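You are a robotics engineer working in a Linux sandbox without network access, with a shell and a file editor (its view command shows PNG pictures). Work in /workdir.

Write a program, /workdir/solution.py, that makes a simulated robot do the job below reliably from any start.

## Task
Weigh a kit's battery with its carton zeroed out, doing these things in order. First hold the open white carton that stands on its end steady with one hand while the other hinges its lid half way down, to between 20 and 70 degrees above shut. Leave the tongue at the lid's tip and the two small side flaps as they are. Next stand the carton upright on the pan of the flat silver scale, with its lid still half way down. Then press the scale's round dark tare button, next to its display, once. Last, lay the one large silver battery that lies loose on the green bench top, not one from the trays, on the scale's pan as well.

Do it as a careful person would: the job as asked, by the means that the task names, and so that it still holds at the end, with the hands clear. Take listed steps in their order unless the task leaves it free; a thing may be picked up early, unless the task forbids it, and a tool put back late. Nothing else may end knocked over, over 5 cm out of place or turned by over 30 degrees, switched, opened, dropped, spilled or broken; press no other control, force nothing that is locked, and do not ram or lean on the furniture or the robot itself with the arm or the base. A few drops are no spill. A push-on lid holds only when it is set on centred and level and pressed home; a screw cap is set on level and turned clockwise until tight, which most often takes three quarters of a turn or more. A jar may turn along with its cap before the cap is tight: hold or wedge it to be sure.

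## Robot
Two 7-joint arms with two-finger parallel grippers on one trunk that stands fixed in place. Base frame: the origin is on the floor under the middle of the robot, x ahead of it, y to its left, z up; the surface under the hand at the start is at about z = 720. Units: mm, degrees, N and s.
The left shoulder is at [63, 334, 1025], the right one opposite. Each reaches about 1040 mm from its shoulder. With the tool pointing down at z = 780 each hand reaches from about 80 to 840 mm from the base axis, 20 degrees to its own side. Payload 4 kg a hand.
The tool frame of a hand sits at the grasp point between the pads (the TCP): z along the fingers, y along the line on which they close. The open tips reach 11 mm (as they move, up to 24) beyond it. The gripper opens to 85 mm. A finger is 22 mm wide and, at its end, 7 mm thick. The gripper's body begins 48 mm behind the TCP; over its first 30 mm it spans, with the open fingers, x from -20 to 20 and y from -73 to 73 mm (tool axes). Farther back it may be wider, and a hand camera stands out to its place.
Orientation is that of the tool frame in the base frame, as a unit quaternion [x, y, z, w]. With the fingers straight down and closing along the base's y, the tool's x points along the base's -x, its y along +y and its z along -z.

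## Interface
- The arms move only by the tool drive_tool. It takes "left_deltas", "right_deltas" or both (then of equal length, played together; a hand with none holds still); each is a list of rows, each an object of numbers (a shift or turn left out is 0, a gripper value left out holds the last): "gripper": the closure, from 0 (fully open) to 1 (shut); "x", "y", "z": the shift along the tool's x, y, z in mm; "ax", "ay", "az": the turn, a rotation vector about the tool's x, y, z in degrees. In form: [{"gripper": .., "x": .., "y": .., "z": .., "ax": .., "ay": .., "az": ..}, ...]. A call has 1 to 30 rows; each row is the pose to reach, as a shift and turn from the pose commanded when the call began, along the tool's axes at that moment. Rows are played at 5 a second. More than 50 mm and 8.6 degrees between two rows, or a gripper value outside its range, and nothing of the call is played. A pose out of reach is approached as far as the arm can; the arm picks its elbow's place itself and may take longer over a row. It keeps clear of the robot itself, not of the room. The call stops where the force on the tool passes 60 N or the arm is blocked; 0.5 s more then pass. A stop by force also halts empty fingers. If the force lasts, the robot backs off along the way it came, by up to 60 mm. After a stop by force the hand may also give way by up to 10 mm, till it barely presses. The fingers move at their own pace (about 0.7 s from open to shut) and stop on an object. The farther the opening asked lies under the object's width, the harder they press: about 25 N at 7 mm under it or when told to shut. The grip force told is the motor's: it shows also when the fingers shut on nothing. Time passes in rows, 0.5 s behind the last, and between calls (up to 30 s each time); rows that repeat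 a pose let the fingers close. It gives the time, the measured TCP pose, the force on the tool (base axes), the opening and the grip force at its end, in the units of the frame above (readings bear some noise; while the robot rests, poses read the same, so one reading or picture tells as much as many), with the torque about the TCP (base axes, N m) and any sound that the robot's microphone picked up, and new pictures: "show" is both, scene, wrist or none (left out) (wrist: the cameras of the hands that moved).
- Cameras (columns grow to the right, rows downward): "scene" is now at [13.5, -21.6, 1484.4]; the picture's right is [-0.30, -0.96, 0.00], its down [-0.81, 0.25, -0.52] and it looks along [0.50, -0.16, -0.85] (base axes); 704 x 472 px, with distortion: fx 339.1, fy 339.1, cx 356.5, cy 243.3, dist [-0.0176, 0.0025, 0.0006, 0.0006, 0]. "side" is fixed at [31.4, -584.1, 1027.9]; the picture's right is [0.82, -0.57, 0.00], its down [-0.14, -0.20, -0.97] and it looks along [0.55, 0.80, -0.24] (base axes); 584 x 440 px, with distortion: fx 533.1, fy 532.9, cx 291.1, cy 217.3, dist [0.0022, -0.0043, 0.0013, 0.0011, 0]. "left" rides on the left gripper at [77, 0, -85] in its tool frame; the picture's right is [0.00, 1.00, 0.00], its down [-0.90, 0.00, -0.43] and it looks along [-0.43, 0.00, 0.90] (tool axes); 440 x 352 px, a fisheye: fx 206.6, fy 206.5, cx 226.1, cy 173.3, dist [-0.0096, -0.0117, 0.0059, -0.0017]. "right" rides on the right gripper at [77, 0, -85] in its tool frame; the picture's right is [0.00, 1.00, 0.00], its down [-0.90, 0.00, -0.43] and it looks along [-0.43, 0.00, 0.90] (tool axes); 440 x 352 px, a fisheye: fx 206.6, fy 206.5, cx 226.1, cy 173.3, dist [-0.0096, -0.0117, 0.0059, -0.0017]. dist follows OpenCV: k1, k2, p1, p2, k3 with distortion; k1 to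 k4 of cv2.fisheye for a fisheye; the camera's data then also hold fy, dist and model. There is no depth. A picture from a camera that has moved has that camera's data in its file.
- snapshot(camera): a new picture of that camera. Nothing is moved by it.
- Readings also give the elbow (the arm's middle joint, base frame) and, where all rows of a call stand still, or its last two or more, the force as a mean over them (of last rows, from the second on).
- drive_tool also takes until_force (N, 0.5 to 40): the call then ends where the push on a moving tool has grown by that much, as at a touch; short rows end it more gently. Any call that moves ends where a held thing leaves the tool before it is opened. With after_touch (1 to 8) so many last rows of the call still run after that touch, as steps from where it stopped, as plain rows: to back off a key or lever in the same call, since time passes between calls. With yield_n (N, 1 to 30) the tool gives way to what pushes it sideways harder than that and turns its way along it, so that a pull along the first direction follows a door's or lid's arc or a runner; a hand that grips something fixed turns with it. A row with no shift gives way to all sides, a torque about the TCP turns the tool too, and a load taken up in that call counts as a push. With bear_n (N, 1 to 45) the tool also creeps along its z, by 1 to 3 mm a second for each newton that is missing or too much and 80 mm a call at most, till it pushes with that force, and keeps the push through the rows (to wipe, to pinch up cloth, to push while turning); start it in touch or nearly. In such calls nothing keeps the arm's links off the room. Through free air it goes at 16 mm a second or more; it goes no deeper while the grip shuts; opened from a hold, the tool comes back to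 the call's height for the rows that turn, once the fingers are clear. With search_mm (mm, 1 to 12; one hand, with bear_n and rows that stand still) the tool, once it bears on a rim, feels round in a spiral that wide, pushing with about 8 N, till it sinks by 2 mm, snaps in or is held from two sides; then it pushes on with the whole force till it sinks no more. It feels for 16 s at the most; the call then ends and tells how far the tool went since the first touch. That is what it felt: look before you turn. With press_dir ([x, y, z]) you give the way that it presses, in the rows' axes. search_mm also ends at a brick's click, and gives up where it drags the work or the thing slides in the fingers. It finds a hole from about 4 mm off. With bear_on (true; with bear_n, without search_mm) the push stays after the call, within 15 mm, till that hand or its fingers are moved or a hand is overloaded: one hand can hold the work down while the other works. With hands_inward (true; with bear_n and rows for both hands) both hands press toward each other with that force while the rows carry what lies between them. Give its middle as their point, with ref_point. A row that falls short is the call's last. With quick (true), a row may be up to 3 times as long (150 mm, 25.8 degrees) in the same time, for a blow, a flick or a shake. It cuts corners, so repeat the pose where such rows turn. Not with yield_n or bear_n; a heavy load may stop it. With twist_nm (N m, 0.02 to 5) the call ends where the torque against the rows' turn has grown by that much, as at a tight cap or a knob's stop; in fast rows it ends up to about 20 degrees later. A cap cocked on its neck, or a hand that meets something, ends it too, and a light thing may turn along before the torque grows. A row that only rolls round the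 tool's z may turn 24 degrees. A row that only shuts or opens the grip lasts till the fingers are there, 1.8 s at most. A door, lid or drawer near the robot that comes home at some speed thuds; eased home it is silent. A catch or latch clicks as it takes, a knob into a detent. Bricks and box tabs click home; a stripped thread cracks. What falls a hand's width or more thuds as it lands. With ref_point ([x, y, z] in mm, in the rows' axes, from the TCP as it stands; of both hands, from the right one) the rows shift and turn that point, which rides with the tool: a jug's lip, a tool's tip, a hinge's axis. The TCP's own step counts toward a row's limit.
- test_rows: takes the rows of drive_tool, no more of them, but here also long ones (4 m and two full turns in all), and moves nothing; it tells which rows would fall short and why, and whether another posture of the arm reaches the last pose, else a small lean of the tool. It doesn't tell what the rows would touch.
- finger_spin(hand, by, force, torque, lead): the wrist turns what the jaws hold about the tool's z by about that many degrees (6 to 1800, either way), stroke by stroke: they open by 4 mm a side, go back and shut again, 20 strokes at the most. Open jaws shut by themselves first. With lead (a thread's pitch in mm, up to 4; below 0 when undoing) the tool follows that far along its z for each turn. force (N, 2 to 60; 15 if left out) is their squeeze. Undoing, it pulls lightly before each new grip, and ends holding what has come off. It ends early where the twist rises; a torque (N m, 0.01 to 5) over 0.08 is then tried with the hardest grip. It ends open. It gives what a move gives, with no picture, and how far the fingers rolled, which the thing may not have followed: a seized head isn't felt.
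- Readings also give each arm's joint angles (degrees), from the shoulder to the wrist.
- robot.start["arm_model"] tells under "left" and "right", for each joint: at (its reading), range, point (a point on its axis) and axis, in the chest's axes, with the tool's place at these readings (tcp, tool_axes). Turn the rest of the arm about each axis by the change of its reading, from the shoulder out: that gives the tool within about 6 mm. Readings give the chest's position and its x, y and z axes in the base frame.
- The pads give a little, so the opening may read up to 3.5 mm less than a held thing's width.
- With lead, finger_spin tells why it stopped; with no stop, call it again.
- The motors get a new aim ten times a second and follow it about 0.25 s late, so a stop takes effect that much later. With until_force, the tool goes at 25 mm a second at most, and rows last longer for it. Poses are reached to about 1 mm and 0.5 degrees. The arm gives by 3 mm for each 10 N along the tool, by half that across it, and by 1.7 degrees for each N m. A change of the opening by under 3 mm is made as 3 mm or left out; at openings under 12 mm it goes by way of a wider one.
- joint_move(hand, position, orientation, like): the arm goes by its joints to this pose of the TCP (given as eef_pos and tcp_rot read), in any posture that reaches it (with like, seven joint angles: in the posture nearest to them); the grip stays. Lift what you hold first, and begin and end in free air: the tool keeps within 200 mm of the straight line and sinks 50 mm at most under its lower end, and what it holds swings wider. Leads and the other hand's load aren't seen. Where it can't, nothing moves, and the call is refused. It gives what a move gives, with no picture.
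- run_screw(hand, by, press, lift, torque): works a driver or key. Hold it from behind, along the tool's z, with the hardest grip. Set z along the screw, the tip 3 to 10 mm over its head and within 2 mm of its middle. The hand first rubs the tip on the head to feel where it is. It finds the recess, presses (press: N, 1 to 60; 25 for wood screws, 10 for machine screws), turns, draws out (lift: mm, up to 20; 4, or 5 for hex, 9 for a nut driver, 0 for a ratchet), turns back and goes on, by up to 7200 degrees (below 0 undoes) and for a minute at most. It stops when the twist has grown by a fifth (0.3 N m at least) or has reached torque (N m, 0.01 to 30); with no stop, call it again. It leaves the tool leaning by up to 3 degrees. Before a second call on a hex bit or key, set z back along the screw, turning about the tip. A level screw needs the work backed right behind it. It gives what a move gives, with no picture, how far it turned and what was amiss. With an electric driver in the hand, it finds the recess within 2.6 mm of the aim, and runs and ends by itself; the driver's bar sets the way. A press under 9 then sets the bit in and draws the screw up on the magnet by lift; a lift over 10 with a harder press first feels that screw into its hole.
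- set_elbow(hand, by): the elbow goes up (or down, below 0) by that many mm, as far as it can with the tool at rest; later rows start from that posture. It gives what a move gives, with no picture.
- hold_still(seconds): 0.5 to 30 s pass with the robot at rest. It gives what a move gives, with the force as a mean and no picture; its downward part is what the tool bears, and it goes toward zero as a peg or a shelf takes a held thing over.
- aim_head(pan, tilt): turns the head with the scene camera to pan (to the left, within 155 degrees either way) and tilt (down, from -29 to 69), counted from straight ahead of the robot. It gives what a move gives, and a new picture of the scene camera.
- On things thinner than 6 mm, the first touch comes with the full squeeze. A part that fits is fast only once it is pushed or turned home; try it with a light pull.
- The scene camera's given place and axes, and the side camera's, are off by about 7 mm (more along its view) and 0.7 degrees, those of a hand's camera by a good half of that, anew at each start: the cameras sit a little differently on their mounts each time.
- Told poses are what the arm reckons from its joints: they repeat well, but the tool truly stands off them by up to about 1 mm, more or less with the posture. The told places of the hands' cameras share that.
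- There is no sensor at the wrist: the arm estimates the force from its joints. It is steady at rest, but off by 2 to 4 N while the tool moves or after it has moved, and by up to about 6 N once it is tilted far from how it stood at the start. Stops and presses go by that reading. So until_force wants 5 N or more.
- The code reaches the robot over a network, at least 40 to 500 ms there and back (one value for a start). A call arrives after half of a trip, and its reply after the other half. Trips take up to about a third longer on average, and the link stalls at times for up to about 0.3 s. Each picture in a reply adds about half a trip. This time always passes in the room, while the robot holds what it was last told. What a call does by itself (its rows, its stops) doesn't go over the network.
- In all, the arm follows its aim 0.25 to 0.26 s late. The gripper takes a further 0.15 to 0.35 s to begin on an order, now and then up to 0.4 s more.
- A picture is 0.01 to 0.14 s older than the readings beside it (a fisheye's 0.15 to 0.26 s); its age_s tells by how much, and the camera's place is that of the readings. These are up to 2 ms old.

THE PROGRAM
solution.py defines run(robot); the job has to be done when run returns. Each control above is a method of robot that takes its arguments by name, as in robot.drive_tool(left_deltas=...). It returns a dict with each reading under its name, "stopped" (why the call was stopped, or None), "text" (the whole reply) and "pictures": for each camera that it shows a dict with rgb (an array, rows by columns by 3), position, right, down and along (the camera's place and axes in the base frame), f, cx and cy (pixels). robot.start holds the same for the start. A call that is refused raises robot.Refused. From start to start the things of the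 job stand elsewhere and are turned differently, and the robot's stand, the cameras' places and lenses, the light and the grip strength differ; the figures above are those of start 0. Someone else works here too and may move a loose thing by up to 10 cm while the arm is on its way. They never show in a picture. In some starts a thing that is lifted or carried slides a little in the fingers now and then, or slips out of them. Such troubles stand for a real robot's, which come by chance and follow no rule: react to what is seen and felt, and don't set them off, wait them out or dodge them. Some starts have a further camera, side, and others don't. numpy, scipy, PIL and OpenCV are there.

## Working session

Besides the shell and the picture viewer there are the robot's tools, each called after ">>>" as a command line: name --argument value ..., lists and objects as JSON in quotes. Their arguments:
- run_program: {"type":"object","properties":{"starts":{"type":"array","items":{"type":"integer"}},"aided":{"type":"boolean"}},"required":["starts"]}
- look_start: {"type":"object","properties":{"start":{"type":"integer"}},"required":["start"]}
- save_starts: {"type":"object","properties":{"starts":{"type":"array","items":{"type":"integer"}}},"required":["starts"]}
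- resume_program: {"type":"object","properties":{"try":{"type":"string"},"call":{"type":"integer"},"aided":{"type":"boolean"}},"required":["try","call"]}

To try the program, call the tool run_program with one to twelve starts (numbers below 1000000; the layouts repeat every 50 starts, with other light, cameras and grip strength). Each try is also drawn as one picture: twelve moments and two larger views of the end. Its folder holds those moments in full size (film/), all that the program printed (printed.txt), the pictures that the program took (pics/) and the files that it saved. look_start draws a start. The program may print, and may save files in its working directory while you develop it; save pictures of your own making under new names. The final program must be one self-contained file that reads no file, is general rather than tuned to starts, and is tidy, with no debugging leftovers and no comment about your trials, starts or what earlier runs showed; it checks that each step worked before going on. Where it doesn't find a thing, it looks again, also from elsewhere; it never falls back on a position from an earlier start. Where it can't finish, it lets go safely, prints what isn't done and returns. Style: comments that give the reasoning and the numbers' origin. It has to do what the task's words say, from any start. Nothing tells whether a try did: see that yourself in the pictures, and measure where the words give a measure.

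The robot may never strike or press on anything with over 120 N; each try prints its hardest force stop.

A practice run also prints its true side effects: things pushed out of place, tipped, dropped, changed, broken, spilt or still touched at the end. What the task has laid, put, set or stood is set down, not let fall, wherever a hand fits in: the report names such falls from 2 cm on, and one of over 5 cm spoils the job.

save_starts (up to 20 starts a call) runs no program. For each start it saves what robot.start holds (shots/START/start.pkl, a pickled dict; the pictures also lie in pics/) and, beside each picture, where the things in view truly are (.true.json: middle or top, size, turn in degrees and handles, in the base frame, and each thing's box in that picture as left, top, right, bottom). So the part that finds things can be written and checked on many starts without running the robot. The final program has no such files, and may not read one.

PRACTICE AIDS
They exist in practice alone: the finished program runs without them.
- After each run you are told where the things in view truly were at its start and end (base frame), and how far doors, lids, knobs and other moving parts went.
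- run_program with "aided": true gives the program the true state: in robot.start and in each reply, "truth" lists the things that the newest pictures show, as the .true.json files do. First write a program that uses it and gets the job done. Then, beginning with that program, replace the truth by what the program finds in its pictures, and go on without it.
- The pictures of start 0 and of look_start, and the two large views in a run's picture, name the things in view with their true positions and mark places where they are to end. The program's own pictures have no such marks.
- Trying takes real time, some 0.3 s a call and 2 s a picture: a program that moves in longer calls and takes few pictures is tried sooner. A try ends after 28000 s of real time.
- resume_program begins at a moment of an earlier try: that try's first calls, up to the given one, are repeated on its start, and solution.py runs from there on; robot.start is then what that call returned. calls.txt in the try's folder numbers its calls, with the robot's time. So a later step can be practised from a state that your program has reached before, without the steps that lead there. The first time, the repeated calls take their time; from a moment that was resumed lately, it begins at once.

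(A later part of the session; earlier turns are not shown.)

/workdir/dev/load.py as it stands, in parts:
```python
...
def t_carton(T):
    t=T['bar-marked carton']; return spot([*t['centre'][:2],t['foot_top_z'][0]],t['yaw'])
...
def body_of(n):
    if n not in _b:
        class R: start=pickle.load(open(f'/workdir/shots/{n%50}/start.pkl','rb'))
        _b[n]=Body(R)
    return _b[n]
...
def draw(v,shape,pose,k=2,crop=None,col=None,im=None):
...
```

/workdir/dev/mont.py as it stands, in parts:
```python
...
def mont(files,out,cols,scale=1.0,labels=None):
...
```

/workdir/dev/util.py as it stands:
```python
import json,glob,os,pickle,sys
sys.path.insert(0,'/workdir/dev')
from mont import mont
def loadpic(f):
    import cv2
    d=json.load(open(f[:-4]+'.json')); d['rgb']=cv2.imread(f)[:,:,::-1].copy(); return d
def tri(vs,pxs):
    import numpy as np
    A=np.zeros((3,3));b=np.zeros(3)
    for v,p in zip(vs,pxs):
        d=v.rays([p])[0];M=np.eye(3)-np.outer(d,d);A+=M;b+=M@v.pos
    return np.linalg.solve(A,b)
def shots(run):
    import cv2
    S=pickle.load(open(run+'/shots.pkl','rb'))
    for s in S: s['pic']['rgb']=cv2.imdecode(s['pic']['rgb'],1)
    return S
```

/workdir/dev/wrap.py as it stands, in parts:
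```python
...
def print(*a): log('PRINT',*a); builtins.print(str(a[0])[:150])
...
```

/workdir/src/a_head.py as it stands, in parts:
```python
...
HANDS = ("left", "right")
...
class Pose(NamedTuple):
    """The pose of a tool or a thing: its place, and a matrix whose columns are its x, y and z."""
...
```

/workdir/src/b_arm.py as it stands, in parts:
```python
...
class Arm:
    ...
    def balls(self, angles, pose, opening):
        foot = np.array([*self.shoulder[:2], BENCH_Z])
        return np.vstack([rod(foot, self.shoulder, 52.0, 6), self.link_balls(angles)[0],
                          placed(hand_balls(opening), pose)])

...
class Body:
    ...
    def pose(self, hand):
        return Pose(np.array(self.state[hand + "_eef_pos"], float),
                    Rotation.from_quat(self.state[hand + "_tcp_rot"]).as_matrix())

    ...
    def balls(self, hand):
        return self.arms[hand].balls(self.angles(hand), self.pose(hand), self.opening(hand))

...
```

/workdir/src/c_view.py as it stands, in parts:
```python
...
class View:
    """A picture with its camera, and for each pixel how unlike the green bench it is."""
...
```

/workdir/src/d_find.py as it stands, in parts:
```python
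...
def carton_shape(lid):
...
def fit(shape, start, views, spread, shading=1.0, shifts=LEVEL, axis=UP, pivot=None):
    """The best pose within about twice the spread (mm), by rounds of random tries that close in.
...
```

```bash
cd /workdir; for s in 0 2; do echo == $s; cut -c1-190 runs/009_start$s/log.txt; done
```

```text
== 0
    1 mount_error [-1.2  0.8  0. ]
    2 mount_error [-1.2  1.4 -1.1]
    9 find_scale #4 (599 128 720 y0 t0) C(408 95 720 y-93 t0) B(248 -88 720 y-113 t0) S(600 130 720 y0 t0) lid 118
    9 find_carton #4 (406 91 720 y-95 t0) C(408 95 720 y-93 t0) B(248 -88 720 y-113 t0) S(600 130 720 y0 t0) lid 118
    9 plan_holds [(63, 'left', 0, 34.0, 19), (81, 'right', 180, 34.0, 43), (92, 'right', 180, 24.0, 56)]
   41 still #5 carton (408 93 720 y-92 t0) 0.69 was (406 91 720 y-95 t0) C(408 95 720 y-93 t0) B(248 -88 720 y-113 t0) S(600 130 720 y0 t0) lid 118
   44 still #6 carton (408 97 720 y-93 t0) 0.79 was (408 93 720 y-92 t0) C(408 95 720 y-93 t0) B(248 -88 720 y-113 t0) S(600 130 720 y0 t0) lid 118
   46 still #7 carton (408 97 720 y-93 t0) 0.81 was (408 97 720 y-93 t0) C(408 95 720 y-93 t0) B(248 -88 720 y-113 t0) S(600 130 720 y0 t0) lid 118
   48 still #8 carton (407 97 720 y-93 t0) 0.74 was (408 97 720 y-93 t0) C(408 95 720 y-93 t0) B(248 -88 720 y-113 t0) S(600 130 720 y0 t0) lid 118
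   50 lid_angle #10 117.0 C(407 95 720 y-93 t0) B(248 -88 720 y-113 t0) S(600 130 720 y0 t0) lid 118
   71 lid_angle #11 49.0 C(407 95 720 y-93 t0) B(248 -88 720 y-113 t0) S(600 130 720 y0 t0) lid 50
   76 find_scale #13 (605 131 720 y1 t0) C(407 95 720 y-93 t0) B(248 -88 720 y-113 t0) S(600 130 720 y0 t0) lid 50
   76 plan_stand (408 96 748 y-93 t0) (654 158 748 y-63 t0)
   79 in_fingers #14 (407 96 743 y-93 t0) 0.52 exp (407 96 748 y-93 t0) C(407 95 748 y-93 t0) B(248 -88 720 y-113 t0) S(600 130 720 y0 t0) lid 50
   79 find_scale #16 (605 130 720 y-0 t0) C(407 95 748 y-93 t0) B(248 -88 720 y-113 t0) S(600 130 720 y0 t0) lid 50
   79 plan_stand (407 96 748 y-93 t0) (654 155 748 y-63 t0)
   82 in_fingers #17 (407 96 749 y-93 t0) 0.53 exp (407 96 748 y-93 t0) C(407 96 753 y-93 t0) B(248 -88 720 y-113 t0) S(600 130 720 y0 t0) lid 50
   84 in_fingers #18 (445 79 714 y-89 t9) 0.52 exp (444 104 748 y-89 t0) C(444 100 721 y-89 t0) B(248 -88 720 y-113 t0) S(600 130 720 y0 t0) lid 50
   84 > regrip_carton
   86 > set_down
   90 < set_down C(443 99 720 y-89 t0) B(248 -88 720 y-113 t0) S(600 130 720 y0 t0) lid 50
   90 still #19 carton (445 99 720 y-89 t0) 0.76 was (445 79 720 y-89 t0) C(443 99 720 y-89 t0) B(248 -88 720 y-113 t0) S(600 130 720 y0 t0) lid 50
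   90 PRINT Trouble: the carton is not where it was.
   90 > let_go
  102 < let_go C(443 99 720 y-89 t0) B(248 -88 720 y-113 t0) S(600 130 720 y0 t0) lid 50
  111 find_scale #22 (599 127 720 y0 t0) C(443 99 720 y-89 t0) B(248 -88 720 y-113 t0) S(600 130 720 y0 t0) lid 50
  111 find_carton #22 (440 95 720 y-91 t0) C(443 99 720 y-89 t0) B(248 -88 720 y-113 t0) S(600 130 720 y0 t0) lid 50
  111 plan_holds [(14, 'left', 0, 34.0, 14), (21, 'right', 90, 34.0, 9), (52, 'right', 180, 34.0, 14)]
  127 still #23 carton (447 97 720 y-88 t0) 0.70 was (440 95 720 y-91 t0) C(443 99 720 y-89 t0) B(248 -88 720 y-113 t0) S(600 130 720 y0 t0) lid 50
  130 still #24 carton (446 100 720 y-87 t0) 0.79 was (447 97 720 y-88 t0) C(443 99 720 y-89 t0) B(248 -88 720 y-113 t0) S(600 130 720 y0 t0) lid 50
  132 still #25 carton (446 100 720 y-88 t0) 0.76 was (446 100 720 y-87 t0) C(443 99 720 y-89 t0) B(248 -88 720 y-113 t0) S(600 130 720 y0 t0) lid 50
  134 still #26 carton (445 100 720 y-89 t0) 0.82 was (446 100 720 y-88 t0) C(443 99 720 y-89 t0) B(248 -88 720 y-113 t0) S(600 130 720 y0 t0) lid 50
  137 find_scale #29 (601 132 720 y0 t0) C(445 99 720 y-87 t0) B(248 -88 720 y-113 t0) S(600 130 720 y0 t0) lid 51
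  137 plan_stand (446 100 748 y-88 t0) (654 157 748 y-73 t0)
  140 in_fingers #30 (446 101 747 y-88 t0) 0.71 exp (446 101 748 y-88 t0) C(446 99 748 y-87 t0) B(248 -88 720 y-113 t0) S(600 130 720 y0 t0) lid 51
  142 in_fingers #31 (470 106 748 y-86 t0) 0.62 exp (470 106 748 y-86 t0) C(469 104 748 y-86 t0) B(248 -88 720 y-113 t0) S(600 130 720 y0 t0) lid 51
  144 in_fingers #32 (482 110 748 y-85 t0) 0.70 exp (482 110 748 y-85 t0) C(481 108 748 y-85 t0) B(248 -88 720 y-113 t0) S(600 130 720 y0 t0) lid 51
  146 in_fingers #33 (495 113 747 y-84 t0) 0.70 exp (495 114 748 y-84 t0) C(495 112 748 y-84 t0) B(248 -88 720 y-113 t0) S(600 130 720 y0 t0) lid 51
  149 in_fingers #34 (532 123 748 y-81 t1) 0.68 exp (531 124 748 y-81 t0) C(531 122 748 y-81 t0) B(248 -88 720 y-113 t0) S(600 130 720 y0 t0) lid 51
  151 in_fingers #35 (569 132 747 y-79 t0) 0.73 exp (568 133 748 y-79 t0) C(568 131 748 y-78 t1) B(248 -88 720 y-113 t0) S(600 130 720 y0 t0) lid 51
  153 in_fingers #36 (605 143 748 y-76 t1) 0.65 exp (605 144 748 y-76 t0) C(605 142 749 y-76 t0) B(248 -88 720 y-113 t0) S(600 130 720 y0 t0) lid 51
  155 in_fingers #37 (642 152 748 y-73 t1) 0.72 exp (642 153 748 y-73 t0) C(642 151 748 y-73 t0) B(248 -88 720 y-113 t0) S(600 130 720 y0 t0) lid 51
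  157 in_fingers #38 (654 156 747 y-72 t1) 0.69 exp (653 157 748 y-72 t0) C(654 155 748 y-72 t0) B(248 -88 720 y-113 t0) S(600 130 720 y0 t0) lid 51
  157 > set_down
  161 < set_down C(655 155 738 y-73 t0) B(248 -88 720 y-113 t0) S(600 130 720 y0 t0) lid 52
  163 still #39 carton (654 157 738 y-73 t0) 0.65 was (654 157 738 y-73 t0) C(655 155 738 y-73 t0) B(248 -88 720 y-113 t0) S(600 130 720 y0 t0) lid 52
  172 find_scale #42 (601 129 720 y1 t0) C(655 155 738 y-73 t0) B(248 -88 720 y-113 t0) S(600 130 720 y0 t0) lid 52
  172 find_carton #42 (654 154 738 y-73 t0) C(655 155 738 y-73 t0) B(248 -88 720 y-113 t0) S(600 130 720 y0 t0) lid 52
  172 plan_press [(7, 'left', 180.0), (9, 'right', 180.0)]
  187 still #43 scale (600 128 720 y1 t0) 0.70 was (601 129 720 y1 t0) C(655 155 738 y-73 t0) B(248 -88 720 y-113 t0) S(600 130 720 y0 t0) lid 52
  189 still #44 scale (603 129 720 y-0 t0) 0.77 was (600 128 720 y1 t0) C(655 155 738 y-73 t0) B(248 -88 720 y-113 t0) S(600 130 720 y0 t0) lid 52
  195    stop None click
  203 find_scale #48 (600 128 720 y-0 t0) C(655 155 738 y-73 t0) B(248 -88 720 y-113 t0) S(600 130 720 y0 t0) lid 52
  203 find_carton #48 (653 155 738 y-74 t0) C(655 155 738 y-73 t0) B(248 -88 720 y-113 t0) S(600 130 720 y0 t0) lid 52
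  203 find_cell #48 (250 -93 720 y-112 t0) C(655 155 738 y-73 t0) B(248 -88 720 y-113 t0) S(600 130 720 y0 t0) lid 52
  203 plan_cell [(88, 'left', 180.0, 10), (117, 'left', 0.0, 8), (147, 'right', 180.0, 68), (172, 'right', 0.0, 65), '(250 -93 753 y-112 t0)', '(280 -80 753 y-100 t0)', '(435 139 753 y-0 t0)
  222 still #49 battery (245 -88 720 y-115 t0) 0.68 was (250 -93 720 y-112 t0) C(655 155 738 y-73 t0) B(248 -88 720 y-113 t0) S(600 130 720 y0 t0) lid 52
  224 still #50 battery (245 -91 720 y-112 t0) 0.76 was (245 -88 720 y-115 t0) C(655 155 738 y-73 t0) B(248 -88 720 y-113 t0) S(600 130 720 y0 t0) lid 52
  227 still #51 battery (246 -92 720 y-112 t0) 0.76 was (245 -91 720 y-112 t0) C(655 155 738 y-73 t0) B(248 -88 720 y-113 t0) S(600 130 720 y0 t0) lid 52
  230 still #52 battery (246 -93 720 y-114 t0) 0.78 was (246 -92 720 y-112 t0) C(655 155 738 y-73 t0) B(248 -88 720 y-113 t0) S(600 130 720 y0 t0) lid 52
  234 in_fingers #53 (250 -95 750 y-112 t5) 0.64 exp (250 -93 753 y-112 t0) C(655 155 738 y-73 t0) B(251 -89 752 y-110 t0) S(600 130 720 y0 t0) lid 52
  237 in_fingers #54 (280 -81 750 y-100 t4) 0.66 exp (280 -80 753 y-100 t0) C(655 155 738 y-73 t0) B(281 -75 753 y-98 t0) S(600 130 720 y0 t0) lid 52
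  242 in_fingers #55 (434 139 754 y-1 t2) 0.67 exp (435 139 753 y-1 t0) C(655 155 738 y-73 t0) B(432 140 753 y1 t0) S(600 130 720 y0 t0) lid 52
  246 in_fingers #56 (601 87 750 y-0 t2) 0.52 exp (598 87 753 y-0 t0) C(655 155 738 y-73 t0) B(594 88 753 y2 t0) S(600 130 720 y0 t0) lid 52
  246 > set_down
  250 < set_down C(655 155 738 y-73 t0) B(593 87 738 y2 t0) S(600 130 720 y0 t0) lid 52
  262 find_scale #60 (601 129 720 y0 t0) C(655 155 738 y-73 t0) B(593 87 738 y2 t0) S(600 130 720 y0 t0) lid 52
  262 find_carton #60 (654 154 738 y-73 t0) C(655 155 738 y-73 t0) B(593 87 738 y2 t0) S(600 130 720 y0 t0) lid 52
  262 find_cell #60 (595 84 738 y3 t0) C(655 155 738 y-73 t0) B(593 87 738 y2 t0) S(600 130 720 y0 t0) lid 52
  262 PRINT Done: the carton stands on the pan with its lid at about 49 degrees, the scale is tared and the battery lies on the pan.
  262 END C(655 155 738 y-73 t0) B(593 87 738 y2 t0) S(600 130 720 y0 t0) lid 52
== 2
    1 mount_error [-3.8 -0.5  0.4]
    2 mount_error [-1.9 -2.1  3.5]
   11 find_scale #4 (650 183 720 y-1 t0) C(464 21 720 y1 t0) B(375 -160 720 y59 t0) S(650 180 720 y0 t0) lid 118
   11 find_carton #4 (463 21 720 y1 t0) C(464 21 720 y1 t0) B(375 -160 720 y59 t0) S(650 180 720 y0 t0) lid 118
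   11 plan_holds [(40, 'right', 90, 34.0, 4), (48, 'right', 0, 34.0, 32), (66, 'right', 90, 24.0, 41)]
   40 still #5 carton (466 21 720 y1 t0) 0.75 was (463 21 720 y1 t0) C(464 21 720 y1 t0) B(375 -160 720 y59 t0) S(650 180 720 y0 t0) lid 118
   42 still #6 carton (466 20 720 y1 t0) 0.65 was (466 21 720 y1 t0) C(464 21 720 y1 t0) B(375 -160 720 y59 t0) S(650 180 720 y0 t0) lid 118
   44 still #7 carton (466 20 720 y1 t0) 0.51 was (466 20 720 y1 t0) C(464 21 720 y1 t0) B(375 -160 720 y59 t0) S(650 180 720 y0 t0) lid 118
   46 still #8 carton (466 21 720 y1 t0) 0.35 was (466 20 720 y1 t0) C(464 21 720 y1 t0) B(375 -160 720 y59 t0) S(650 180 720 y0 t0) lid 118
   46 PRINT Trouble: the carton is not where it was.
   46 > let_go
   62 < let_go C(464 21 720 y1 t0) B(375 -160 720 y59 t0) S(650 180 720 y0 t0) lid 118
   70 find_scale #11 (648 183 720 y-1 t0) C(464 21 720 y1 t0) B(375 -160 720 y59 t0) S(650 180 720 y0 t0) lid 118
   70 find_carton #11 (463 21 720 y0 t0) C(464 21 720 y1 t0) B(375 -160 720 y59 t0) S(650 180 720 y0 t0) lid 118
   70 plan_holds [(38, 'right', 90, 34.0, 9), (47, 'right', 0, 34.0, 32), (65, 'right', 90, 24.0, 45)]
   88 still #12 carton (465 21 720 y1 t0) 0.76 was (463 21 720 y0 t0) C(464 21 720 y1 t0) B(375 -160 720 y59 t0) S(650 180 720 y0 t0) lid 118
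   91 still #13 carton (465 20 720 y2 t0) 0.67 was (465 21 720 y1 t0) C(464 21 720 y1 t0) B(375 -160 720 y59 t0) S(650 180 720 y0 t0) lid 118
   93 still #14 carton (466 20 720 y1 t0) 0.52 was (465 20 720 y2 t0) C(464 21 720 y1 t0) B(375 -160 720 y59 t0) S(650 180 720 y0 t0) lid 118
   95 still #15 carton (466 21 720 y1 t0) 0.36 was (466 20 720 y1 t0) C(464 21 720 y1 t0) B(375 -160 720 y59 t0) S(650 180 720 y0 t0) lid 118
   95 PRINT Trouble: the carton is not where it was.
   95 > let_go
  109 < let_go C(464 21 720 y1 t0) B(375 -160 720 y59 t0) S(650 180 720 y0 t0) lid 118
  120 find_scale #18 (648 184 720 y-0 t0) C(464 21 720 y1 t0) B(375 -160 720 y59 t0) S(650 180 720 y0 t0) lid 118
  120 find_carton #18 (464 21 720 y0 t0) C(464 21 720 y1 t0) B(375 -160 720 y59 t0) S(650 180 720 y0 t0) lid 118
  120 plan_holds [(39, 'right', 90, 34.0, 9), (42, 'right', 0, 34.0, 26), (65, 'right', 90, 24.0, 45)]
  137 still #19 carton (465 21 720 y1 t0) 0.75 was (464 21 720 y0 t0) C(464 21 720 y1 t0) B(375 -160 720 y59 t0) S(650 180 720 y0 t0) lid 118
  139 still #20 carton (464 20 720 y0 t0) 0.74 was (465 21 720 y1 t0) C(464 21 720 y1 t0) B(375 -160 720 y59 t0) S(650 180 720 y0 t0) lid 118
  141 still #21 carton (465 20 720 y0 t0) 0.67 was (464 20 720 y0 t0) C(464 21 720 y1 t0) B(375 -160 720 y59 t0) S(650 180 720 y0 t0) lid 118
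  144 still #22 carton (466 20 720 y1 t0) 0.52 was (465 20 720 y0 t0) C(464 21 720 y1 t0) B(375 -160 720 y59 t0) S(650 180 720 y0 t0) lid 118
  146 lid_angle #24 120.0 C(464 19 721 y1 t1) B(375 -160 720 y59 t0) S(650 180 720 y0 t0) lid 117
  168 lid_angle #25 49.0 C(464 19 721 y0 t0) B(375 -160 720 y59 t0) S(650 180 720 y0 t0) lid 50
  174 find_scale #27 (655 183 720 y-0 t0) C(464 19 721 y0 t0) B(375 -160 720 y59 t0) S(650 180 720 y0 t0) lid 50
  174 plan_stand (466 20 748 y0 t0) (490 193 748 y0 t0) (697 229 748 y0 t0)
  177 in_fingers #28 (469 20 746 y0 t1) 0.62 exp (466 20 747 y0 t0) C(464 19 748 y0 t0) B(375 -160 720 y59 t0) S(650 180 720 y0 t0) lid 51
  179 in_fingers #29 (479 57 747 y0 t3) 0.65 exp (471 57 748 y0 t0) C(469 57 749 y0 t0) B(375 -160 720 y59 t0) S(650 180 720 y0 t0) lid 51
  179 find_scale #31 (655 182 720 y0 t0) C(469 57 749 y0 t0) B(375 -160 720 y59 t0) S(650 180 720 y0 t0) lid 51
  179 plan_stand (479 57 748 y0 t0) (490 191 748 y0 t0) (697 230 748 y0 t0)
  181 in_fingers #32 (479 57 748 y0 t1) 0.69 exp (479 57 748 y0 t0) C(473 56 749 y0 t3) B(375 -160 720 y59 t0) S(650 180 720 y0 t0) lid 51
  183 in_fingers #33 (481 94 748 y0 t0) 0.67 exp (481 94 748 y0 t0) C(475 93 748 y0 t3) B(375 -160 720 y59 t0) S(650 180 720 y0 t0) lid 51
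  185 in_fingers #34 (485 130 748 y0 t0) 0.65 exp (485 130 748 y0 t0) C(478 129 748 y0 t3) B(375 -160 720 y59 t0) S(650 180 720 y0 t0) lid 51
  187 in_fingers #35 (488 167 748 y0 t1) 0.54 exp (488 167 748 y0 t0) C(481 166 748 y0 t3) B(375 -160 720 y59 t0) S(650 180 720 y0 t0) lid 51
  189 in_fingers #36 (503 193 748 y0 t0) 0.53 exp (503 193 748 y0 t0) C(496 192 748 y0 t3) B(375 -160 720 y59 t0) S(650 180 720 y0 t0) lid 51
  191 in_fingers #37 (514 196 747 y0 t1) 0.47 exp (515 196 748 y0 t0) C(508 195 748 y0 t3) B(375 -160 720 y59 t0) S(650 180 720 y0 t0) lid 51
  192 in_fingers #38 (526 198 748 y0 t0) 0.53 exp (526 198 748 y0 t0) C(520 197 748 y0 t3) B(375 -160 720 y59 t0) S(650 180 720 y0 t0) lid 51
  194 in_fingers #39 (539 200 747 y0 t0) 0.55 exp (539 200 748 y0 t0) C(532 200 748 y0 t3) B(375 -160 720 y59 t0) S(650 180 720 y0 t0) lid 51
  196 in_fingers #40 (550 202 748 y0 t1) 0.54 exp (550 202 748 y0 t0) C(543 202 748 y0 t3) B(375 -160 720 y59 t0) S(650 180 720 y0 t0) lid 51
  198 in_fingers #41 (588 209 747 y0 t1) 0.57 exp (588 209 748 y0 t0) C(581 209 748 y0 t3) B(375 -160 720 y59 t0) S(650 180 720 y0 t0) lid 51
  200 in_fingers #42 (624 216 747 y0 t0) 0.51 exp (623 216 748 y0 t0) C(616 216 748 y0 t3) B(375 -160 720 y59 t0) S(650 180 720 y0 t0) lid 51
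  202 in_fingers #43 (661 224 748 y0 t0) 0.64 exp (660 224 748 y0 t0) C(654 223 748 y0 t3) B(375 -160 720 y59 t0) S(650 180 720 y0 t0) lid 51
  204 in_fingers #44 (698 229 747 y0 t0) 0.60 exp (697 229 748 y0 t0) C(690 229 748 y0 t3) B(375 -160 720 y59 t0) S(650 180 720 y0 t0) lid 52
  204 > set_down
  208 < set_down C(687 230 738 y0 t0) B(375 -160 720 y59 t0) S(650 180 720 y0 t0) lid 52
  210 still #45 carton (689 231 738 y0 t0) 0.73 was (697 230 738 y0 t0) C(687 230 738 y0 t0) B(375 -160 720 y59 t0) S(650 180 720 y0 t0) lid 52
  222 find_scale #48 (648 183 720 y-0 t0) C(687 230 738 y0 t0) B(375 -160 720 y59 t0) S(650 180 720 y0 t0) lid 52
  222 find_carton #48 (687 229 738 y-3 t0) C(687 230 738 y0 t0) B(375 -160 720 y59 t0) S(650 180 720 y0 t0) lid 52
  222 plan_press [(7, 'left', 150.0), (9, 'left', 180.0)]
  242 still #49 scale (651 182 720 y-0 t0) 0.75 was (648 183 720 y-0 t0) C(687 230 738 y0 t0) B(375 -160 720 y59 t0) S(650 180 720 y0 t0) lid 52
  245 still #50 scale (652 181 720 y-0 t0) 0.71 was (651 182 720 y-0 t0) C(687 230 738 y0 t0) B(375 -160 720 y59 t0) S(650 180 720 y0 t0) lid 52
  250    stop None click
  260 find_scale #54 (649 183 720 y-0 t0) C(687 230 738 y0 t0) B(375 -160 720 y59 t0) S(650 180 720 y0 t0) lid 52
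  260 find_carton #54 (686 229 738 y-3 t0) C(687 230 738 y0 t0) B(375 -160 720 y59 t0) S(650 180 720 y0 t0) lid 52
  260 find_cell #54 (376 -162 720 y60 t0) C(687 230 738 y0 t0) B(375 -160 720 y59 t0) S(650 180 720 y0 t0) lid 52
  260 plan_cell [(62, 'left', 180.0, 7), (69, 'left', 0.0, 3), '(376 -162 753 y60 t0)', '(420 0 753 y78 t0)', '(484 239 753 y105 t0)', '(632 155 753 y105 t0)']
  292 still #55 battery (373 -156 720 y60 t0) 0.74 was (376 -162 720 y60 t0) C(687 230 738 y0 t0) B(375 -160 720 y59 t0) S(650 180 720 y0 t0) lid 52
  294 still #56 battery (373 -158 720 y60 t0) 0.77 was (373 -156 720 y60 t0) C(687 230 738 y0 t0) B(375 -160 720 y59 t0) S(650 180 720 y0 t0) lid 52
  296 still #57 battery (374 -159 720 y59 t0) 0.79 was (373 -158 720 y60 t0) C(687 230 738 y0 t0) B(375 -160 720 y59 t0) S(650 180 720 y0 t0) lid 52
  299 still #58 battery (374 -159 720 y58 t0) 0.79 was (374 -159 720 y59 t0) C(687 230 738 y0 t0) B(375 -160 720 y59 t0) S(650 180 720 y0 t0) lid 52
  303 in_fingers #59 (377 -161 750 y60 t2) 0.77 exp (376 -162 753 y60 t0) C(687 230 738 y0 t0) B(377 -163 753 y60 t0) S(650 180 720 y0 t0) lid 52
  306 in_fingers #60 (419 2 751 y78 t1) 0.76 exp (419 1 752 y78 t0) C(687 230 738 y0 t0) B(420 -1 751 y79 t0) S(650 180 720 y0 t0) lid 52
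  310 in_fingers #61 (484 239 750 y105 t2) 0.73 exp (485 238 754 y105 t0) C(687 230 738 y0 t0) B(486 238 753 y105 t0) S(650 180 720 y0 t0) lid 52
  314 in_fingers #62 (631 156 751 y105 t2) 0.56 exp (631 155 753 y105 t0) C(687 230 738 y0 t0) B(632 155 753 y105 t0) S(650 180 720 y0 t0) lid 52
  314 > set_down
  316    stop stopped in row 6 (left hand): the force on the tool changed by as much as was asked; the c None
  318 < set_down C(687 230 738 y0 t0) B(633 155 738 y105 t0) S(650 180 720 y0 t0) lid 52
  331 find_scale #66 (651 181 720 y-1 t0) C(687 230 738 y0 t0) B(633 155 738 y105 t0) S(650 180 720 y0 t0) lid 52
  331 find_carton #66 (688 230 738 y-1 t0) C(687 230 738 y0 t0) B(633 155 738 y105 t0) S(650 180 720 y0 t0) lid 52
  331 find_cell #66 (633 156 738 y104 t0) C(687 230 738 y0 t0) B(633 155 738 y105 t0) S(650 180 720 y0 t0) lid 52
  331 PRINT Done: the carton stands on the pan with its lid at about 49 degrees, the scale is tared and the battery lies on the pan.
  331 END C(687 230 738 y0 t0) B(633 155 738 y105 t0) S(650 180 720 y0 t0) lid 52
```

```bash
cd /workdir; for s in 11; do echo == $s; cut -c1-170 runs/009_start$s/log.txt | sed 's/B([^)]*)//'; done
```

```text
== 11
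    1 mount_error [-2.2  0.4  2.2]
    2 mount_error [ 2.8 -1.2 -7.2]
    9 find_scale #4 (702 128 720 y0 t0) C(479 12 720 y-65 t0)  S(700 130 720 y0 t0) lid 118
    9 find_carton #4 (478 12 720 y-66 t0) C(479 12 720 y-65 t0)  S(700 130 720 y0 t0) lid 118
    9 plan_holds [(38, 'right', 180, 34.0, 3), (92, 'right', 180, 24.0, 39), (149, 'right', 0, 34.0, 68)]
   35 still #5 carton (477 14 720 y-66 t0) 0.70 was (478 12 720 y-66 t0) C(479 12 720 y-65 t0)  S(700 130 720 y0 t0) lid 118
   37 still #6 carton (481 12 720 y-64 t0) 0.79 was (477 14 720 y-66 t0) C(479 12 720 y-65 t0)  S(700 130 720 y0 t0) lid 118
   39 still #7 carton (480 12 720 y-65 t0) 0.76 was (481 12 720 y-64 t0) C(479 12 720 y-65 t0)  S(700 130 720 y0 t0) lid 118
   41 still #8 carton (481 11 720 y-65 t0) 0.78 was (480 12 720 y-65 t0) C(479 12 720 y-65 t0)  S(700 130 720 y0 t0) lid 118
   43 lid_angle #10 119.0 C(481 13 720 y-65 t0)  S(700 130 720 y0 t0) lid 118
   63 lid_angle #11 51.0 C(481 13 720 y-65 t0)  S(700 130 720 y0 t0) lid 50
   67 find_scale #13 (705 131 720 y-1 t0) C(481 13 720 y-65 t0)  S(700 130 720 y0 t0) lid 50
   67 plan_stand (481 12 748 y-65 t0) (541 189 748 y-87 t0) (758 155 748 y-110 t0)
   69 in_fingers #14 (475 26 745 y-65 t8) 0.59 exp (481 12 748 y-65 t0) C(481 12 748 y-65 t0)  S(700 130 720 y0 t0) lid 50
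   69 find_scale #16 (703 131 720 y-1 t0) C(481 12 748 y-65 t0)  S(700 130 720 y0 t0) lid 50
   69 plan_stand (475 26 748 y-65 t0) (539 189 748 y-87 t0) (756 155 748 y-110 t0)
   71 in_fingers #17 (476 21 749 y-65 t3) 0.63 exp (474 25 748 y-65 t0) C(477 18 748 y-65 t8)  S(700 130 720 y0 t0) lid 50
   71 find_scale #19 (703 130 720 y-1 t0) C(477 18 748 y-65 t8)  S(700 130 720 y0 t0) lid 50
   71 plan_stand (476 21 748 y-65 t0) (539 188 748 y-87 t0) (756 155 748 y-110 t0)
   74 in_fingers #20 (480 14 750 y-65 t4) 0.71 exp (476 22 748 y-65 t0) C(479 17 749 y-65 t5)  S(700 130 720 y0 t0) lid 50
   74 find_scale #22 (703 130 720 y-1 t0) C(479 16 749 y-65 t5)  S(700 130 720 y0 t0) lid 50
   74 plan_stand (480 14 748 y-65 t0) (539 187 748 y-87 t0) (756 155 748 y-110 t0)
   76 in_fingers #23 (480 12 743 y-65 t1) 0.52 exp (480 14 747 y-65 t0) C(480 13 748 y-65 t1)  S(700 130 720 y0 t0) lid 50
   76 find_scale #25 (704 131 720 y-1 t0) C(480 14 748 y-65 t1)  S(700 130 720 y0 t0) lid 50
   76 plan_stand (480 12 748 y-65 t0) (540 188 748 y-87 t0) (757 155 748 y-110 t0)
   78 in_fingers #26 (476 21 751 y-65 t5) 0.62 exp (480 13 748 y-65 t0) C(481 12 753 y-65 t0)  S(700 130 720 y0 t0) lid 50
   78 find_scale #28 (703 131 720 y-1 t0) C(481 12 753 y-65 t0)  S(700 130 720 y0 t0) lid 50
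   78 plan_stand (476 21 748 y-65 t0) (539 189 748 y-87 t0) (756 155 748 y-110 t0)
   81 in_fingers #29 (475 24 749 y-65 t3) 0.63 exp (477 21 749 y-65 t0) C(479 16 750 y-65 t5)  S(700 130 720 y0 t0) lid 50
   83 in_fingers #30 (490 57 748 y-70 t1) 0.62 exp (490 57 748 y-70 t0) C(491 53 748 y-69 t5)  S(700 130 720 y0 t0) lid 51
   85 in_fingers #31 (503 97 749 y-74 t3) 0.62 exp (504 93 748 y-74 t0) C(505 88 749 y-74 t5)  S(700 130 720 y0 t0) lid 51
   86 in_fingers #32 (516 132 748 y-79 t3) 0.63 exp (516 128 747 y-79 t0) C(517 123 748 y-79 t5)  S(700 130 720 y0 t0) lid 51
   89 in_fingers #33 (531 162 750 y-84 t1) 0.66 exp (531 165 748 y-84 t0) C(531 160 749 y-84 t5)  S(700 130 720 y0 t0) lid 51
   90 in_fingers #34 (551 190 747 y-88 t2) 0.55 exp (551 186 748 y-88 t0) C(551 181 749 y-88 t5)  S(700 130 720 y0 t0) lid 51
   92 in_fingers #35 (578 175 750 y-91 t4) 0.73 exp (578 182 748 y-91 t0) C(577 177 748 y-91 t5)  S(700 130 720 y0 t0) lid 51
   92 find_scale #37 (701 130 720 y1 t0) C(577 177 748 y-91 t5)  S(700 130 720 y0 t0) lid 51
   92 plan_stand (578 175 748 y-91 t0) (754 156 748 y-106 t0)
   94 in_fingers #38 (578 175 748 y-91 t0) 0.69 exp (578 176 748 y-91 t0) C(577 174 749 y-91 t1)  S(700 130 720 y0 t0) lid 51
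   96 in_fingers #39 (590 175 747 y-92 t1) 0.61 exp (590 173 748 y-92 t0) C(589 172 748 y-92 t1)  S(700 130 720 y0 t0) lid 51
   98 in_fingers #40 (627 167 744 y-96 t2) 0.44 exp (627 170 748 y-96 t0) C(627 169 749 y-96 t1)  S(700 130 720 y0 t0) lid 51
   98 find_scale #42 (701 130 720 y1 t0) C(627 168 749 y-96 t1)  S(700 130 720 y0 t0) lid 51
   98 plan_stand (627 167 748 y-96 t0) (752 156 748 y-111 t0)
  100 in_fingers #43 (627 168 751 y-96 t1) 0.51 exp (627 167 748 y-96 t0) C(627 167 753 y-96 t1)  S(700 130 720 y0 t0) lid 51
  102 in_fingers #44 (668 182 752 y-100 t10) 0.55 exp (665 164 748 y-100 t0) C(665 163 752 y-100 t1)  S(700 130 720 y0 t0) lid 51
  102 PRINT Trouble: the carton keeps sliding in the fingers.
  102 > let_go
  102 > set_down
  106 < set_down C(664 164 738 y-100 t0)  S(700 130 720 y0 t0) lid 51
  119 < let_go C(664 164 738 y-100 t0)  S(700 130 720 y0 t0) lid 51
  125 find_scale #47 (702 129 720 y1 t0) C(664 164 738 y-100 t0)  S(700 130 720 y0 t0) lid 51
  125 find_carton #47 (663 164 738 y-99 t0) C(664 164 738 y-100 t0)  S(700 130 720 y0 t0) lid 51
  125 plan_holds [(19, 'right', 90, 34.0, 7), (22, 'right', 90, 24.0, 10), (22, 'right', 180, 34.0, 8)]
  139 still #48 carton (668 166 738 y-100 t0) 0.48 was (663 164 738 y-99 t0) C(664 164 738 y-100 t0)  S(700 130 720 y0 t0) lid 51
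  141 still #49 carton (665 165 738 y-100 t0) 0.61 was (668 166 738 y-100 t0) C(664 164 738 y-100 t0)  S(700 130 720 y0 t0) lid 51
  143 still #50 carton (666 166 738 y-103 t0) 0.63 was (665 165 738 y-100 t0) C(664 164 738 y-100 t0)  S(700 130 720 y0 t0) lid 51
  146 still #51 carton (665 165 738 y-100 t0) 0.59 was (666 166 738 y-103 t0) C(664 164 738 y-100 t0)  S(700 130 720 y0 t0) lid 51
  148 find_scale #54 (707 130 720 y0 t0) C(666 166 738 y-101 t0)  S(700 130 720 y0 t0) lid 51
  148 plan_stand (668 166 748 y-102 t0) (768 156 748 y-87 t0)
  150 in_fingers #55 (669 166 751 y-102 t1) 0.56 exp (668 166 748 y-102 t0) C(666 166 748 y-101 t0)  S(700 130 720 y0 t0) lid 51
  152 in_fingers #56 (708 162 748 y-97 t3) 0.61 exp (705 162 748 y-97 t0) C(703 162 747 y-96 t2)  S(700 130 720 y0 t0) lid 52
  154 in_fingers #57 (746 159 749 y-91 t3) 0.68 exp (743 159 748 y-91 t0) C(741 159 746 y-91 t2)  S(700 130 720 y0 t0) lid 52
  156 in_fingers #58 (773 156 746 y-88 t6) 0.71 exp (767 156 749 y-87 t0) C(765 156 743 y-87 t5)  S(700 130 720 y0 t0) lid 52
  156 find_scale #60 (722 129 720 y2 t0) C(765 156 743 y-87 t5)  S(700 130 720 y0 t0) lid 52
  156 plan_stand (773 156 748 y-88 t0) (782 158 748 y-88 t0)
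  158 in_fingers #61 (774 157 747 y-87 t0) 0.70 exp (773 157 748 y-87 t0) C(771 156 746 y-87 t1)  S(700 130 720 y0 t0) lid 52
  160 in_fingers #62 (783 157 748 y-88 t0) 0.72 exp (782 157 747 y-88 t0) C(780 157 745 y-88 t1)  S(700 130 720 y0 t0) lid 52
  160 > set_down
  164 < set_down C(780 159 738 y-88 t0)  S(700 130 720 y0 t0) lid 52
  166 still #63 carton (783 159 738 y-88 t0) 0.77 was (782 158 738 y-88 t0) C(780 159 738 y-88 t0)  S(700 130 720 y0 t0) lid 52
  177 find_scale #66 (702 128 720 y0 t0) C(780 159 738 y-88 t0)  S(700 130 720 y0 t0) lid 52
  177 find_carton #66 (786 163 738 y-83 t0) C(780 159 738 y-88 t0)  S(700 130 720 y0 t0) lid 52
  177 PRINT Trouble: the carton does not stand on the pan.
  177 > let_go
  183 < let_go C(780 159 738 y-88 t0)  S(700 130 720 y0 t0) lid 52
  189 find_scale #69 (700 128 720 y-0 t0) C(780 159 738 y-88 t0)  S(700 130 720 y0 t0) lid 52
  189 find_carton #69 (783 161 738 y-76 t0) C(780 159 738 y-88 t0)  S(700 130 720 y0 t0) lid 52
  189 plan_holds [(16, 'left', 90, 34.0, 4), (18, 'left', 90, 24.0, 6), (39, 'right', 90, 34.0, 27)]
  202 still #70 carton (783 158 738 y-86 t0) 0.63 was (783 161 738 y-76 t0) C(780 159 738 y-88 t0)  S(700 130 720 y0 t0) lid 52
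  205 still #71 carton (779 157 738 y-88 t0) 0.74 was (783 158 738 y-86 t0) C(780 159 738 y-88 t0)  S(700 130 720 y0 t0) lid 52
  207 still #72 carton (779 157 738 y-87 t0) 0.75 was (779 157 738 y-88 t0) C(780 159 738 y-88 t0)  S(700 130 720 y0 t0) lid 52
  209 still #73 carton (780 157 738 y-88 t0) 0.73 was (779 157 738 y-87 t0) C(780 159 738 y-88 t0)  S(700 130 720 y0 t0) lid 52
  211 find_scale #76 (698 128 720 y1 t0) C(780 158 738 y-88 t0)  S(700 130 720 y0 t0) lid 52
  211 plan_stand (781 157 748 y-88 t0) (759 156 748 y-88 t0)
  212 in_fingers #77 (779 157 747 y-88 t1) 0.71 exp (781 157 747 y-88 t0) C(780 158 747 y-88 t0)  S(700 130 720 y0 t0) lid 52
  215 in_fingers #78 (758 156 748 y-88 t2) 0.68 exp (760 156 749 y-88 t0) C(759 156 749 y-88 t0)  S(700 130 720 y0 t0) lid 52
  215 > set_down
  219 < set_down C(759 156 738 y-88 t0)  S(700 130 720 y0 t0) lid 52
  220 still #79 carton (759 155 738 y-87 t0) 0.70 was (759 156 738 y-88 t0) C(759 156 738 y-88 t0)  S(700 130 720 y0 t0) lid 52
  231 find_scale #82 (700 128 720 y0 t0) C(759 156 738 y-88 t0)  S(700 130 720 y0 t0) lid 52
  231 find_carton #82 (758 156 738 y-84 t0) C(759 156 738 y-88 t0)  S(700 130 720 y0 t0) lid 52
  231 plan_press [(9, 'left', 180.0), (11, 'left', 210.0)]
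  240 still #83 scale (700 129 720 y0 t0) 0.72 was (700 128 720 y0 t0) C(759 156 738 y-88 t0)  S(700 130 720 y0 t0) lid 52
  242 still #84 scale (701 129 720 y-0 t0) 0.77 was (700 129 720 y0 t0) C(759 156 738 y-88 t0)  S(700 130 720 y0 t0) lid 52
  247    stop None click
  255 find_scale #88 (702 128 720 y0 t0) C(759 156 738 y-88 t0)  S(700 130 720 y0 t0) lid 52
  255 find_carton #88 (763 157 738 y-82 t0) C(759 156 738 y-88 t0)  S(700 130 720 y0 t0) lid 52
  255 find_cell #88 (342 -109 720 y-34 t0) C(759 156 738 y-88 t0)  S(700 130 720 y0 t0) lid 52
  255 plan_cell [(49, 'left', 0.0, 12), (80, 'left', 180.0, 19), '(342 -109 753 y-34 t0)', '(360 -100 753 y-33 t0)', '(537 138 753 y-15 t0)', '(699 93 753 y-15 t0)']
  273 still #89 battery (344 -107 720 y-34 t0) 0.70 was (342 -109 720 y-34 t0) C(759 156 738 y-88 t0)  S(700 130 720 y0 t0) lid 52
  276 still #90 battery (345 -108 720 y-34 t0) 0.77 was (344 -107 720 y-34 t0) C(759 156 738 y-88 t0)  S(700 130 720 y0 t0) lid 52
  278 still #91 battery (345 -108 720 y-34 t0) 0.78 was (345 -108 720 y-34 t0) C(759 156 738 y-88 t0)  S(700 130 720 y0 t0) lid 52
  280 still #92 battery (345 -108 720 y-34 t0) 0.81 was (345 -108 720 y-34 t0) C(759 156 738 y-88 t0)  S(700 130 720 y0 t0) lid 52
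  284 in_fingers #93 (343 -109 754 y-34 t2) 0.77 exp (342 -109 754 y-34 t0) C(759 156 738 y-88 t0)  S(700 130 720 y0 t0) lid 52
  286 in_fingers #94 (360 -100 754 y-33 t1) 0.75 exp (360 -100 752 y-33 t0) C(759 156 738 y-88 t0)  S(700 130 720 y0 t0) lid 52
  290 in_fingers #95 (536 138 753 y-15 t0) 0.70 exp (536 138 754 y-15 t0) C(759 156 738 y-88 t0)  S(700 130 720 y0 t0) lid 52
  293 in_fingers #96 (697 95 751 y-15 t1) 0.63 exp (699 94 753 y-15 t0) C(759 156 738 y-88 t0)  S(700 130 720 y0 t0) lid 52
  293 > set_down
  297 < set_down C(759 156 738 y-88 t0)  S(700 130 720 y0 t0) lid 52
  310 find_scale #100 (701 129 720 y0 t0) C(759 156 738 y-88 t0)  S(700 130 720 y0 t0) lid 52
  310 find_carton #100 (762 156 738 y-87 t0) C(759 156 738 y-88 t0)  S(700 130 720 y0 t0) lid 52
  310 find_cell #100 None C(759 156 738 y-88 t0)  S(700 130 720 y0 t0) lid 52
  320 find_scale #103 (699 128 720 y-0 t0) C(759 156 738 y-88 t0)  S(700 130 720 y0 t0) lid 52
  320 find_carton #103 (758 157 738 y-82 t0) C(759 156 738 y-88 t0)  S(700 130 720 y0 t0) lid 52
  320 find_cell #103 (695 90 738 y-13 t0) C(759 156 738 y-88 t0)  S(700 130 720 y0 t0) lid 52
  320 PRINT Done: the carton stands on the pan with its lid at about 51 degrees, the scale is tared and the battery lies on the pan.
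  320 END C(759 156 738 y-88 t0)  S(700 130 720 y0 t0) lid 52
```

```bash
cd /workdir; cat > dev/pick.py <<'EOF'
exec(open('/workdir/dev/load.py').read())
def view2(s,n):
    b=body_of(n); b.state=s['state']; p=dict(s['pic'])
    if s['cam'] in HANDS: p['position']=np.array(p['position'])+b.pose(s['cam']).R@s['mount'][s['cam']]
    return View(p,np.vstack([b.balls(h) for h in HANDS]))
def tool_of(s,h=None):
    h=h or s['cam']; return Pose(np.array(s['state'][h+'_eef_pos'],float),Rotation.from_quat(s['state'][h+'_tcp_rot']).as_matrix())
if __name__=='__main__' and sys.argv[0].endswith('pick.py'):
    ims=[];lab=[]
    for a in sys.argv[3:]:
        r,ks=a.split(':'); run=sorted(glob.glob('runs/'+r))[-1]; S=shots(run)
        for k in ks.split(','):
            ims.append(S[int(k)]['pic']['rgb'][:,:,::-1]); lab.append(r[-3:]+' #'+k)
    mont(ims,'dev/m.png',int(sys.argv[1]),float(sys.argv[2]),labels=lab)
EOF
python dev/pick.py 4 1 009_start11:11,14,23,44 009_start0:11,14,18,19 009_start2:8,25,29,44
```

```text
(no output)
```

View /workdir/dev/m.png

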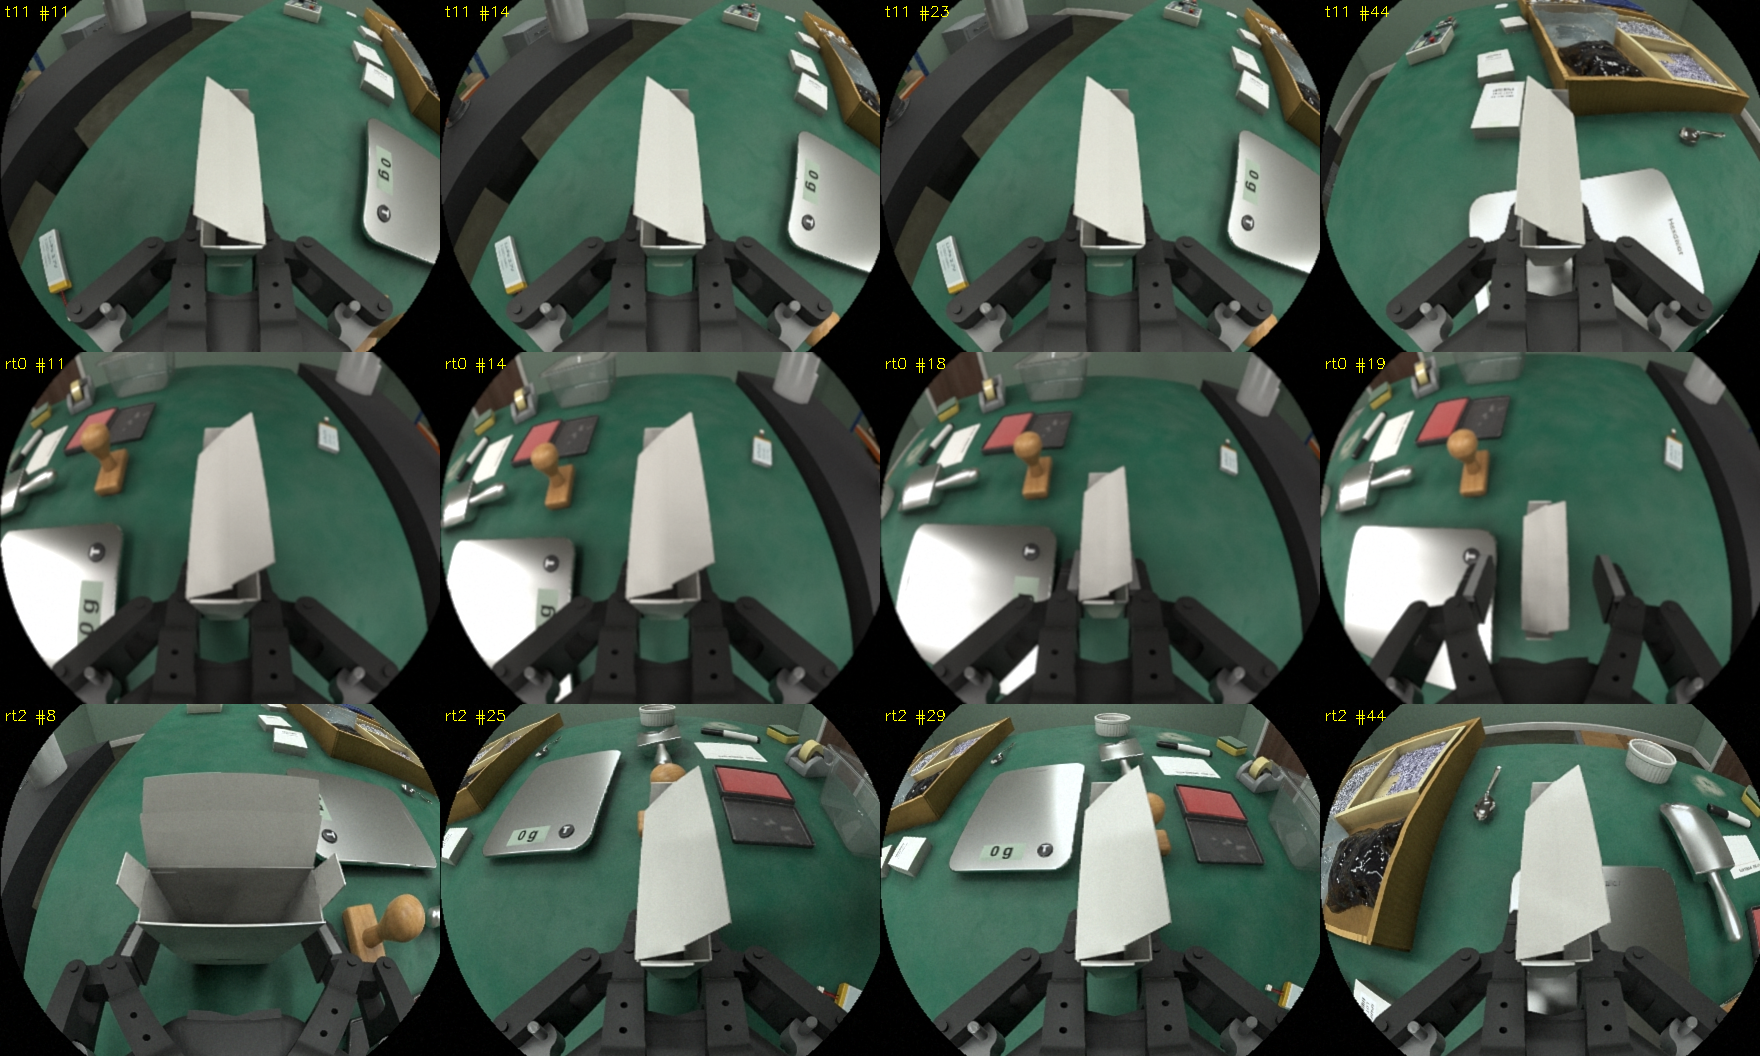

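```bash
cd /workdir; cat > dev/t.py <<'EOF'
exec(open('/workdir/dev/pick.py').read())
ims=[]
for n,k,lid in ((2,8,118),(2,22,118),(2,25,50),(11,11,50),(0,11,50),(11,55,51)):
    S=shots(f'runs/009_start{n}'); s=S[k]; v=view2(s,n); sh=carton_shape(lid)
    f=fit(sh,t_carton(s['truth']),[v],2.0,shifts=np.eye(3)); print(n,k,err(f.pose,t_carton(s['truth'])),round(f.score,2))
    ims.append(draw(v,sh,f.pose,2.5,600))
mont(ims,'dev/m.png',3)
EOF
python dev/t.py
```

```text
2 8 [ 1.6  0.2 -1.8  0.4] 0.65
2 22 [ 1.8 -1.1 -0.8  0.5] 0.68
2 25 [ 2.6  1.3 -0.7  0.2] 0.72
11 11 [ 0.8 -0.6  0.5  0.8] 0.76
0 11 [ 1.4  1.4  0.9 -0.2] 0.82
11 55 [1.6 0.  0.2 0.1] 0.58
```

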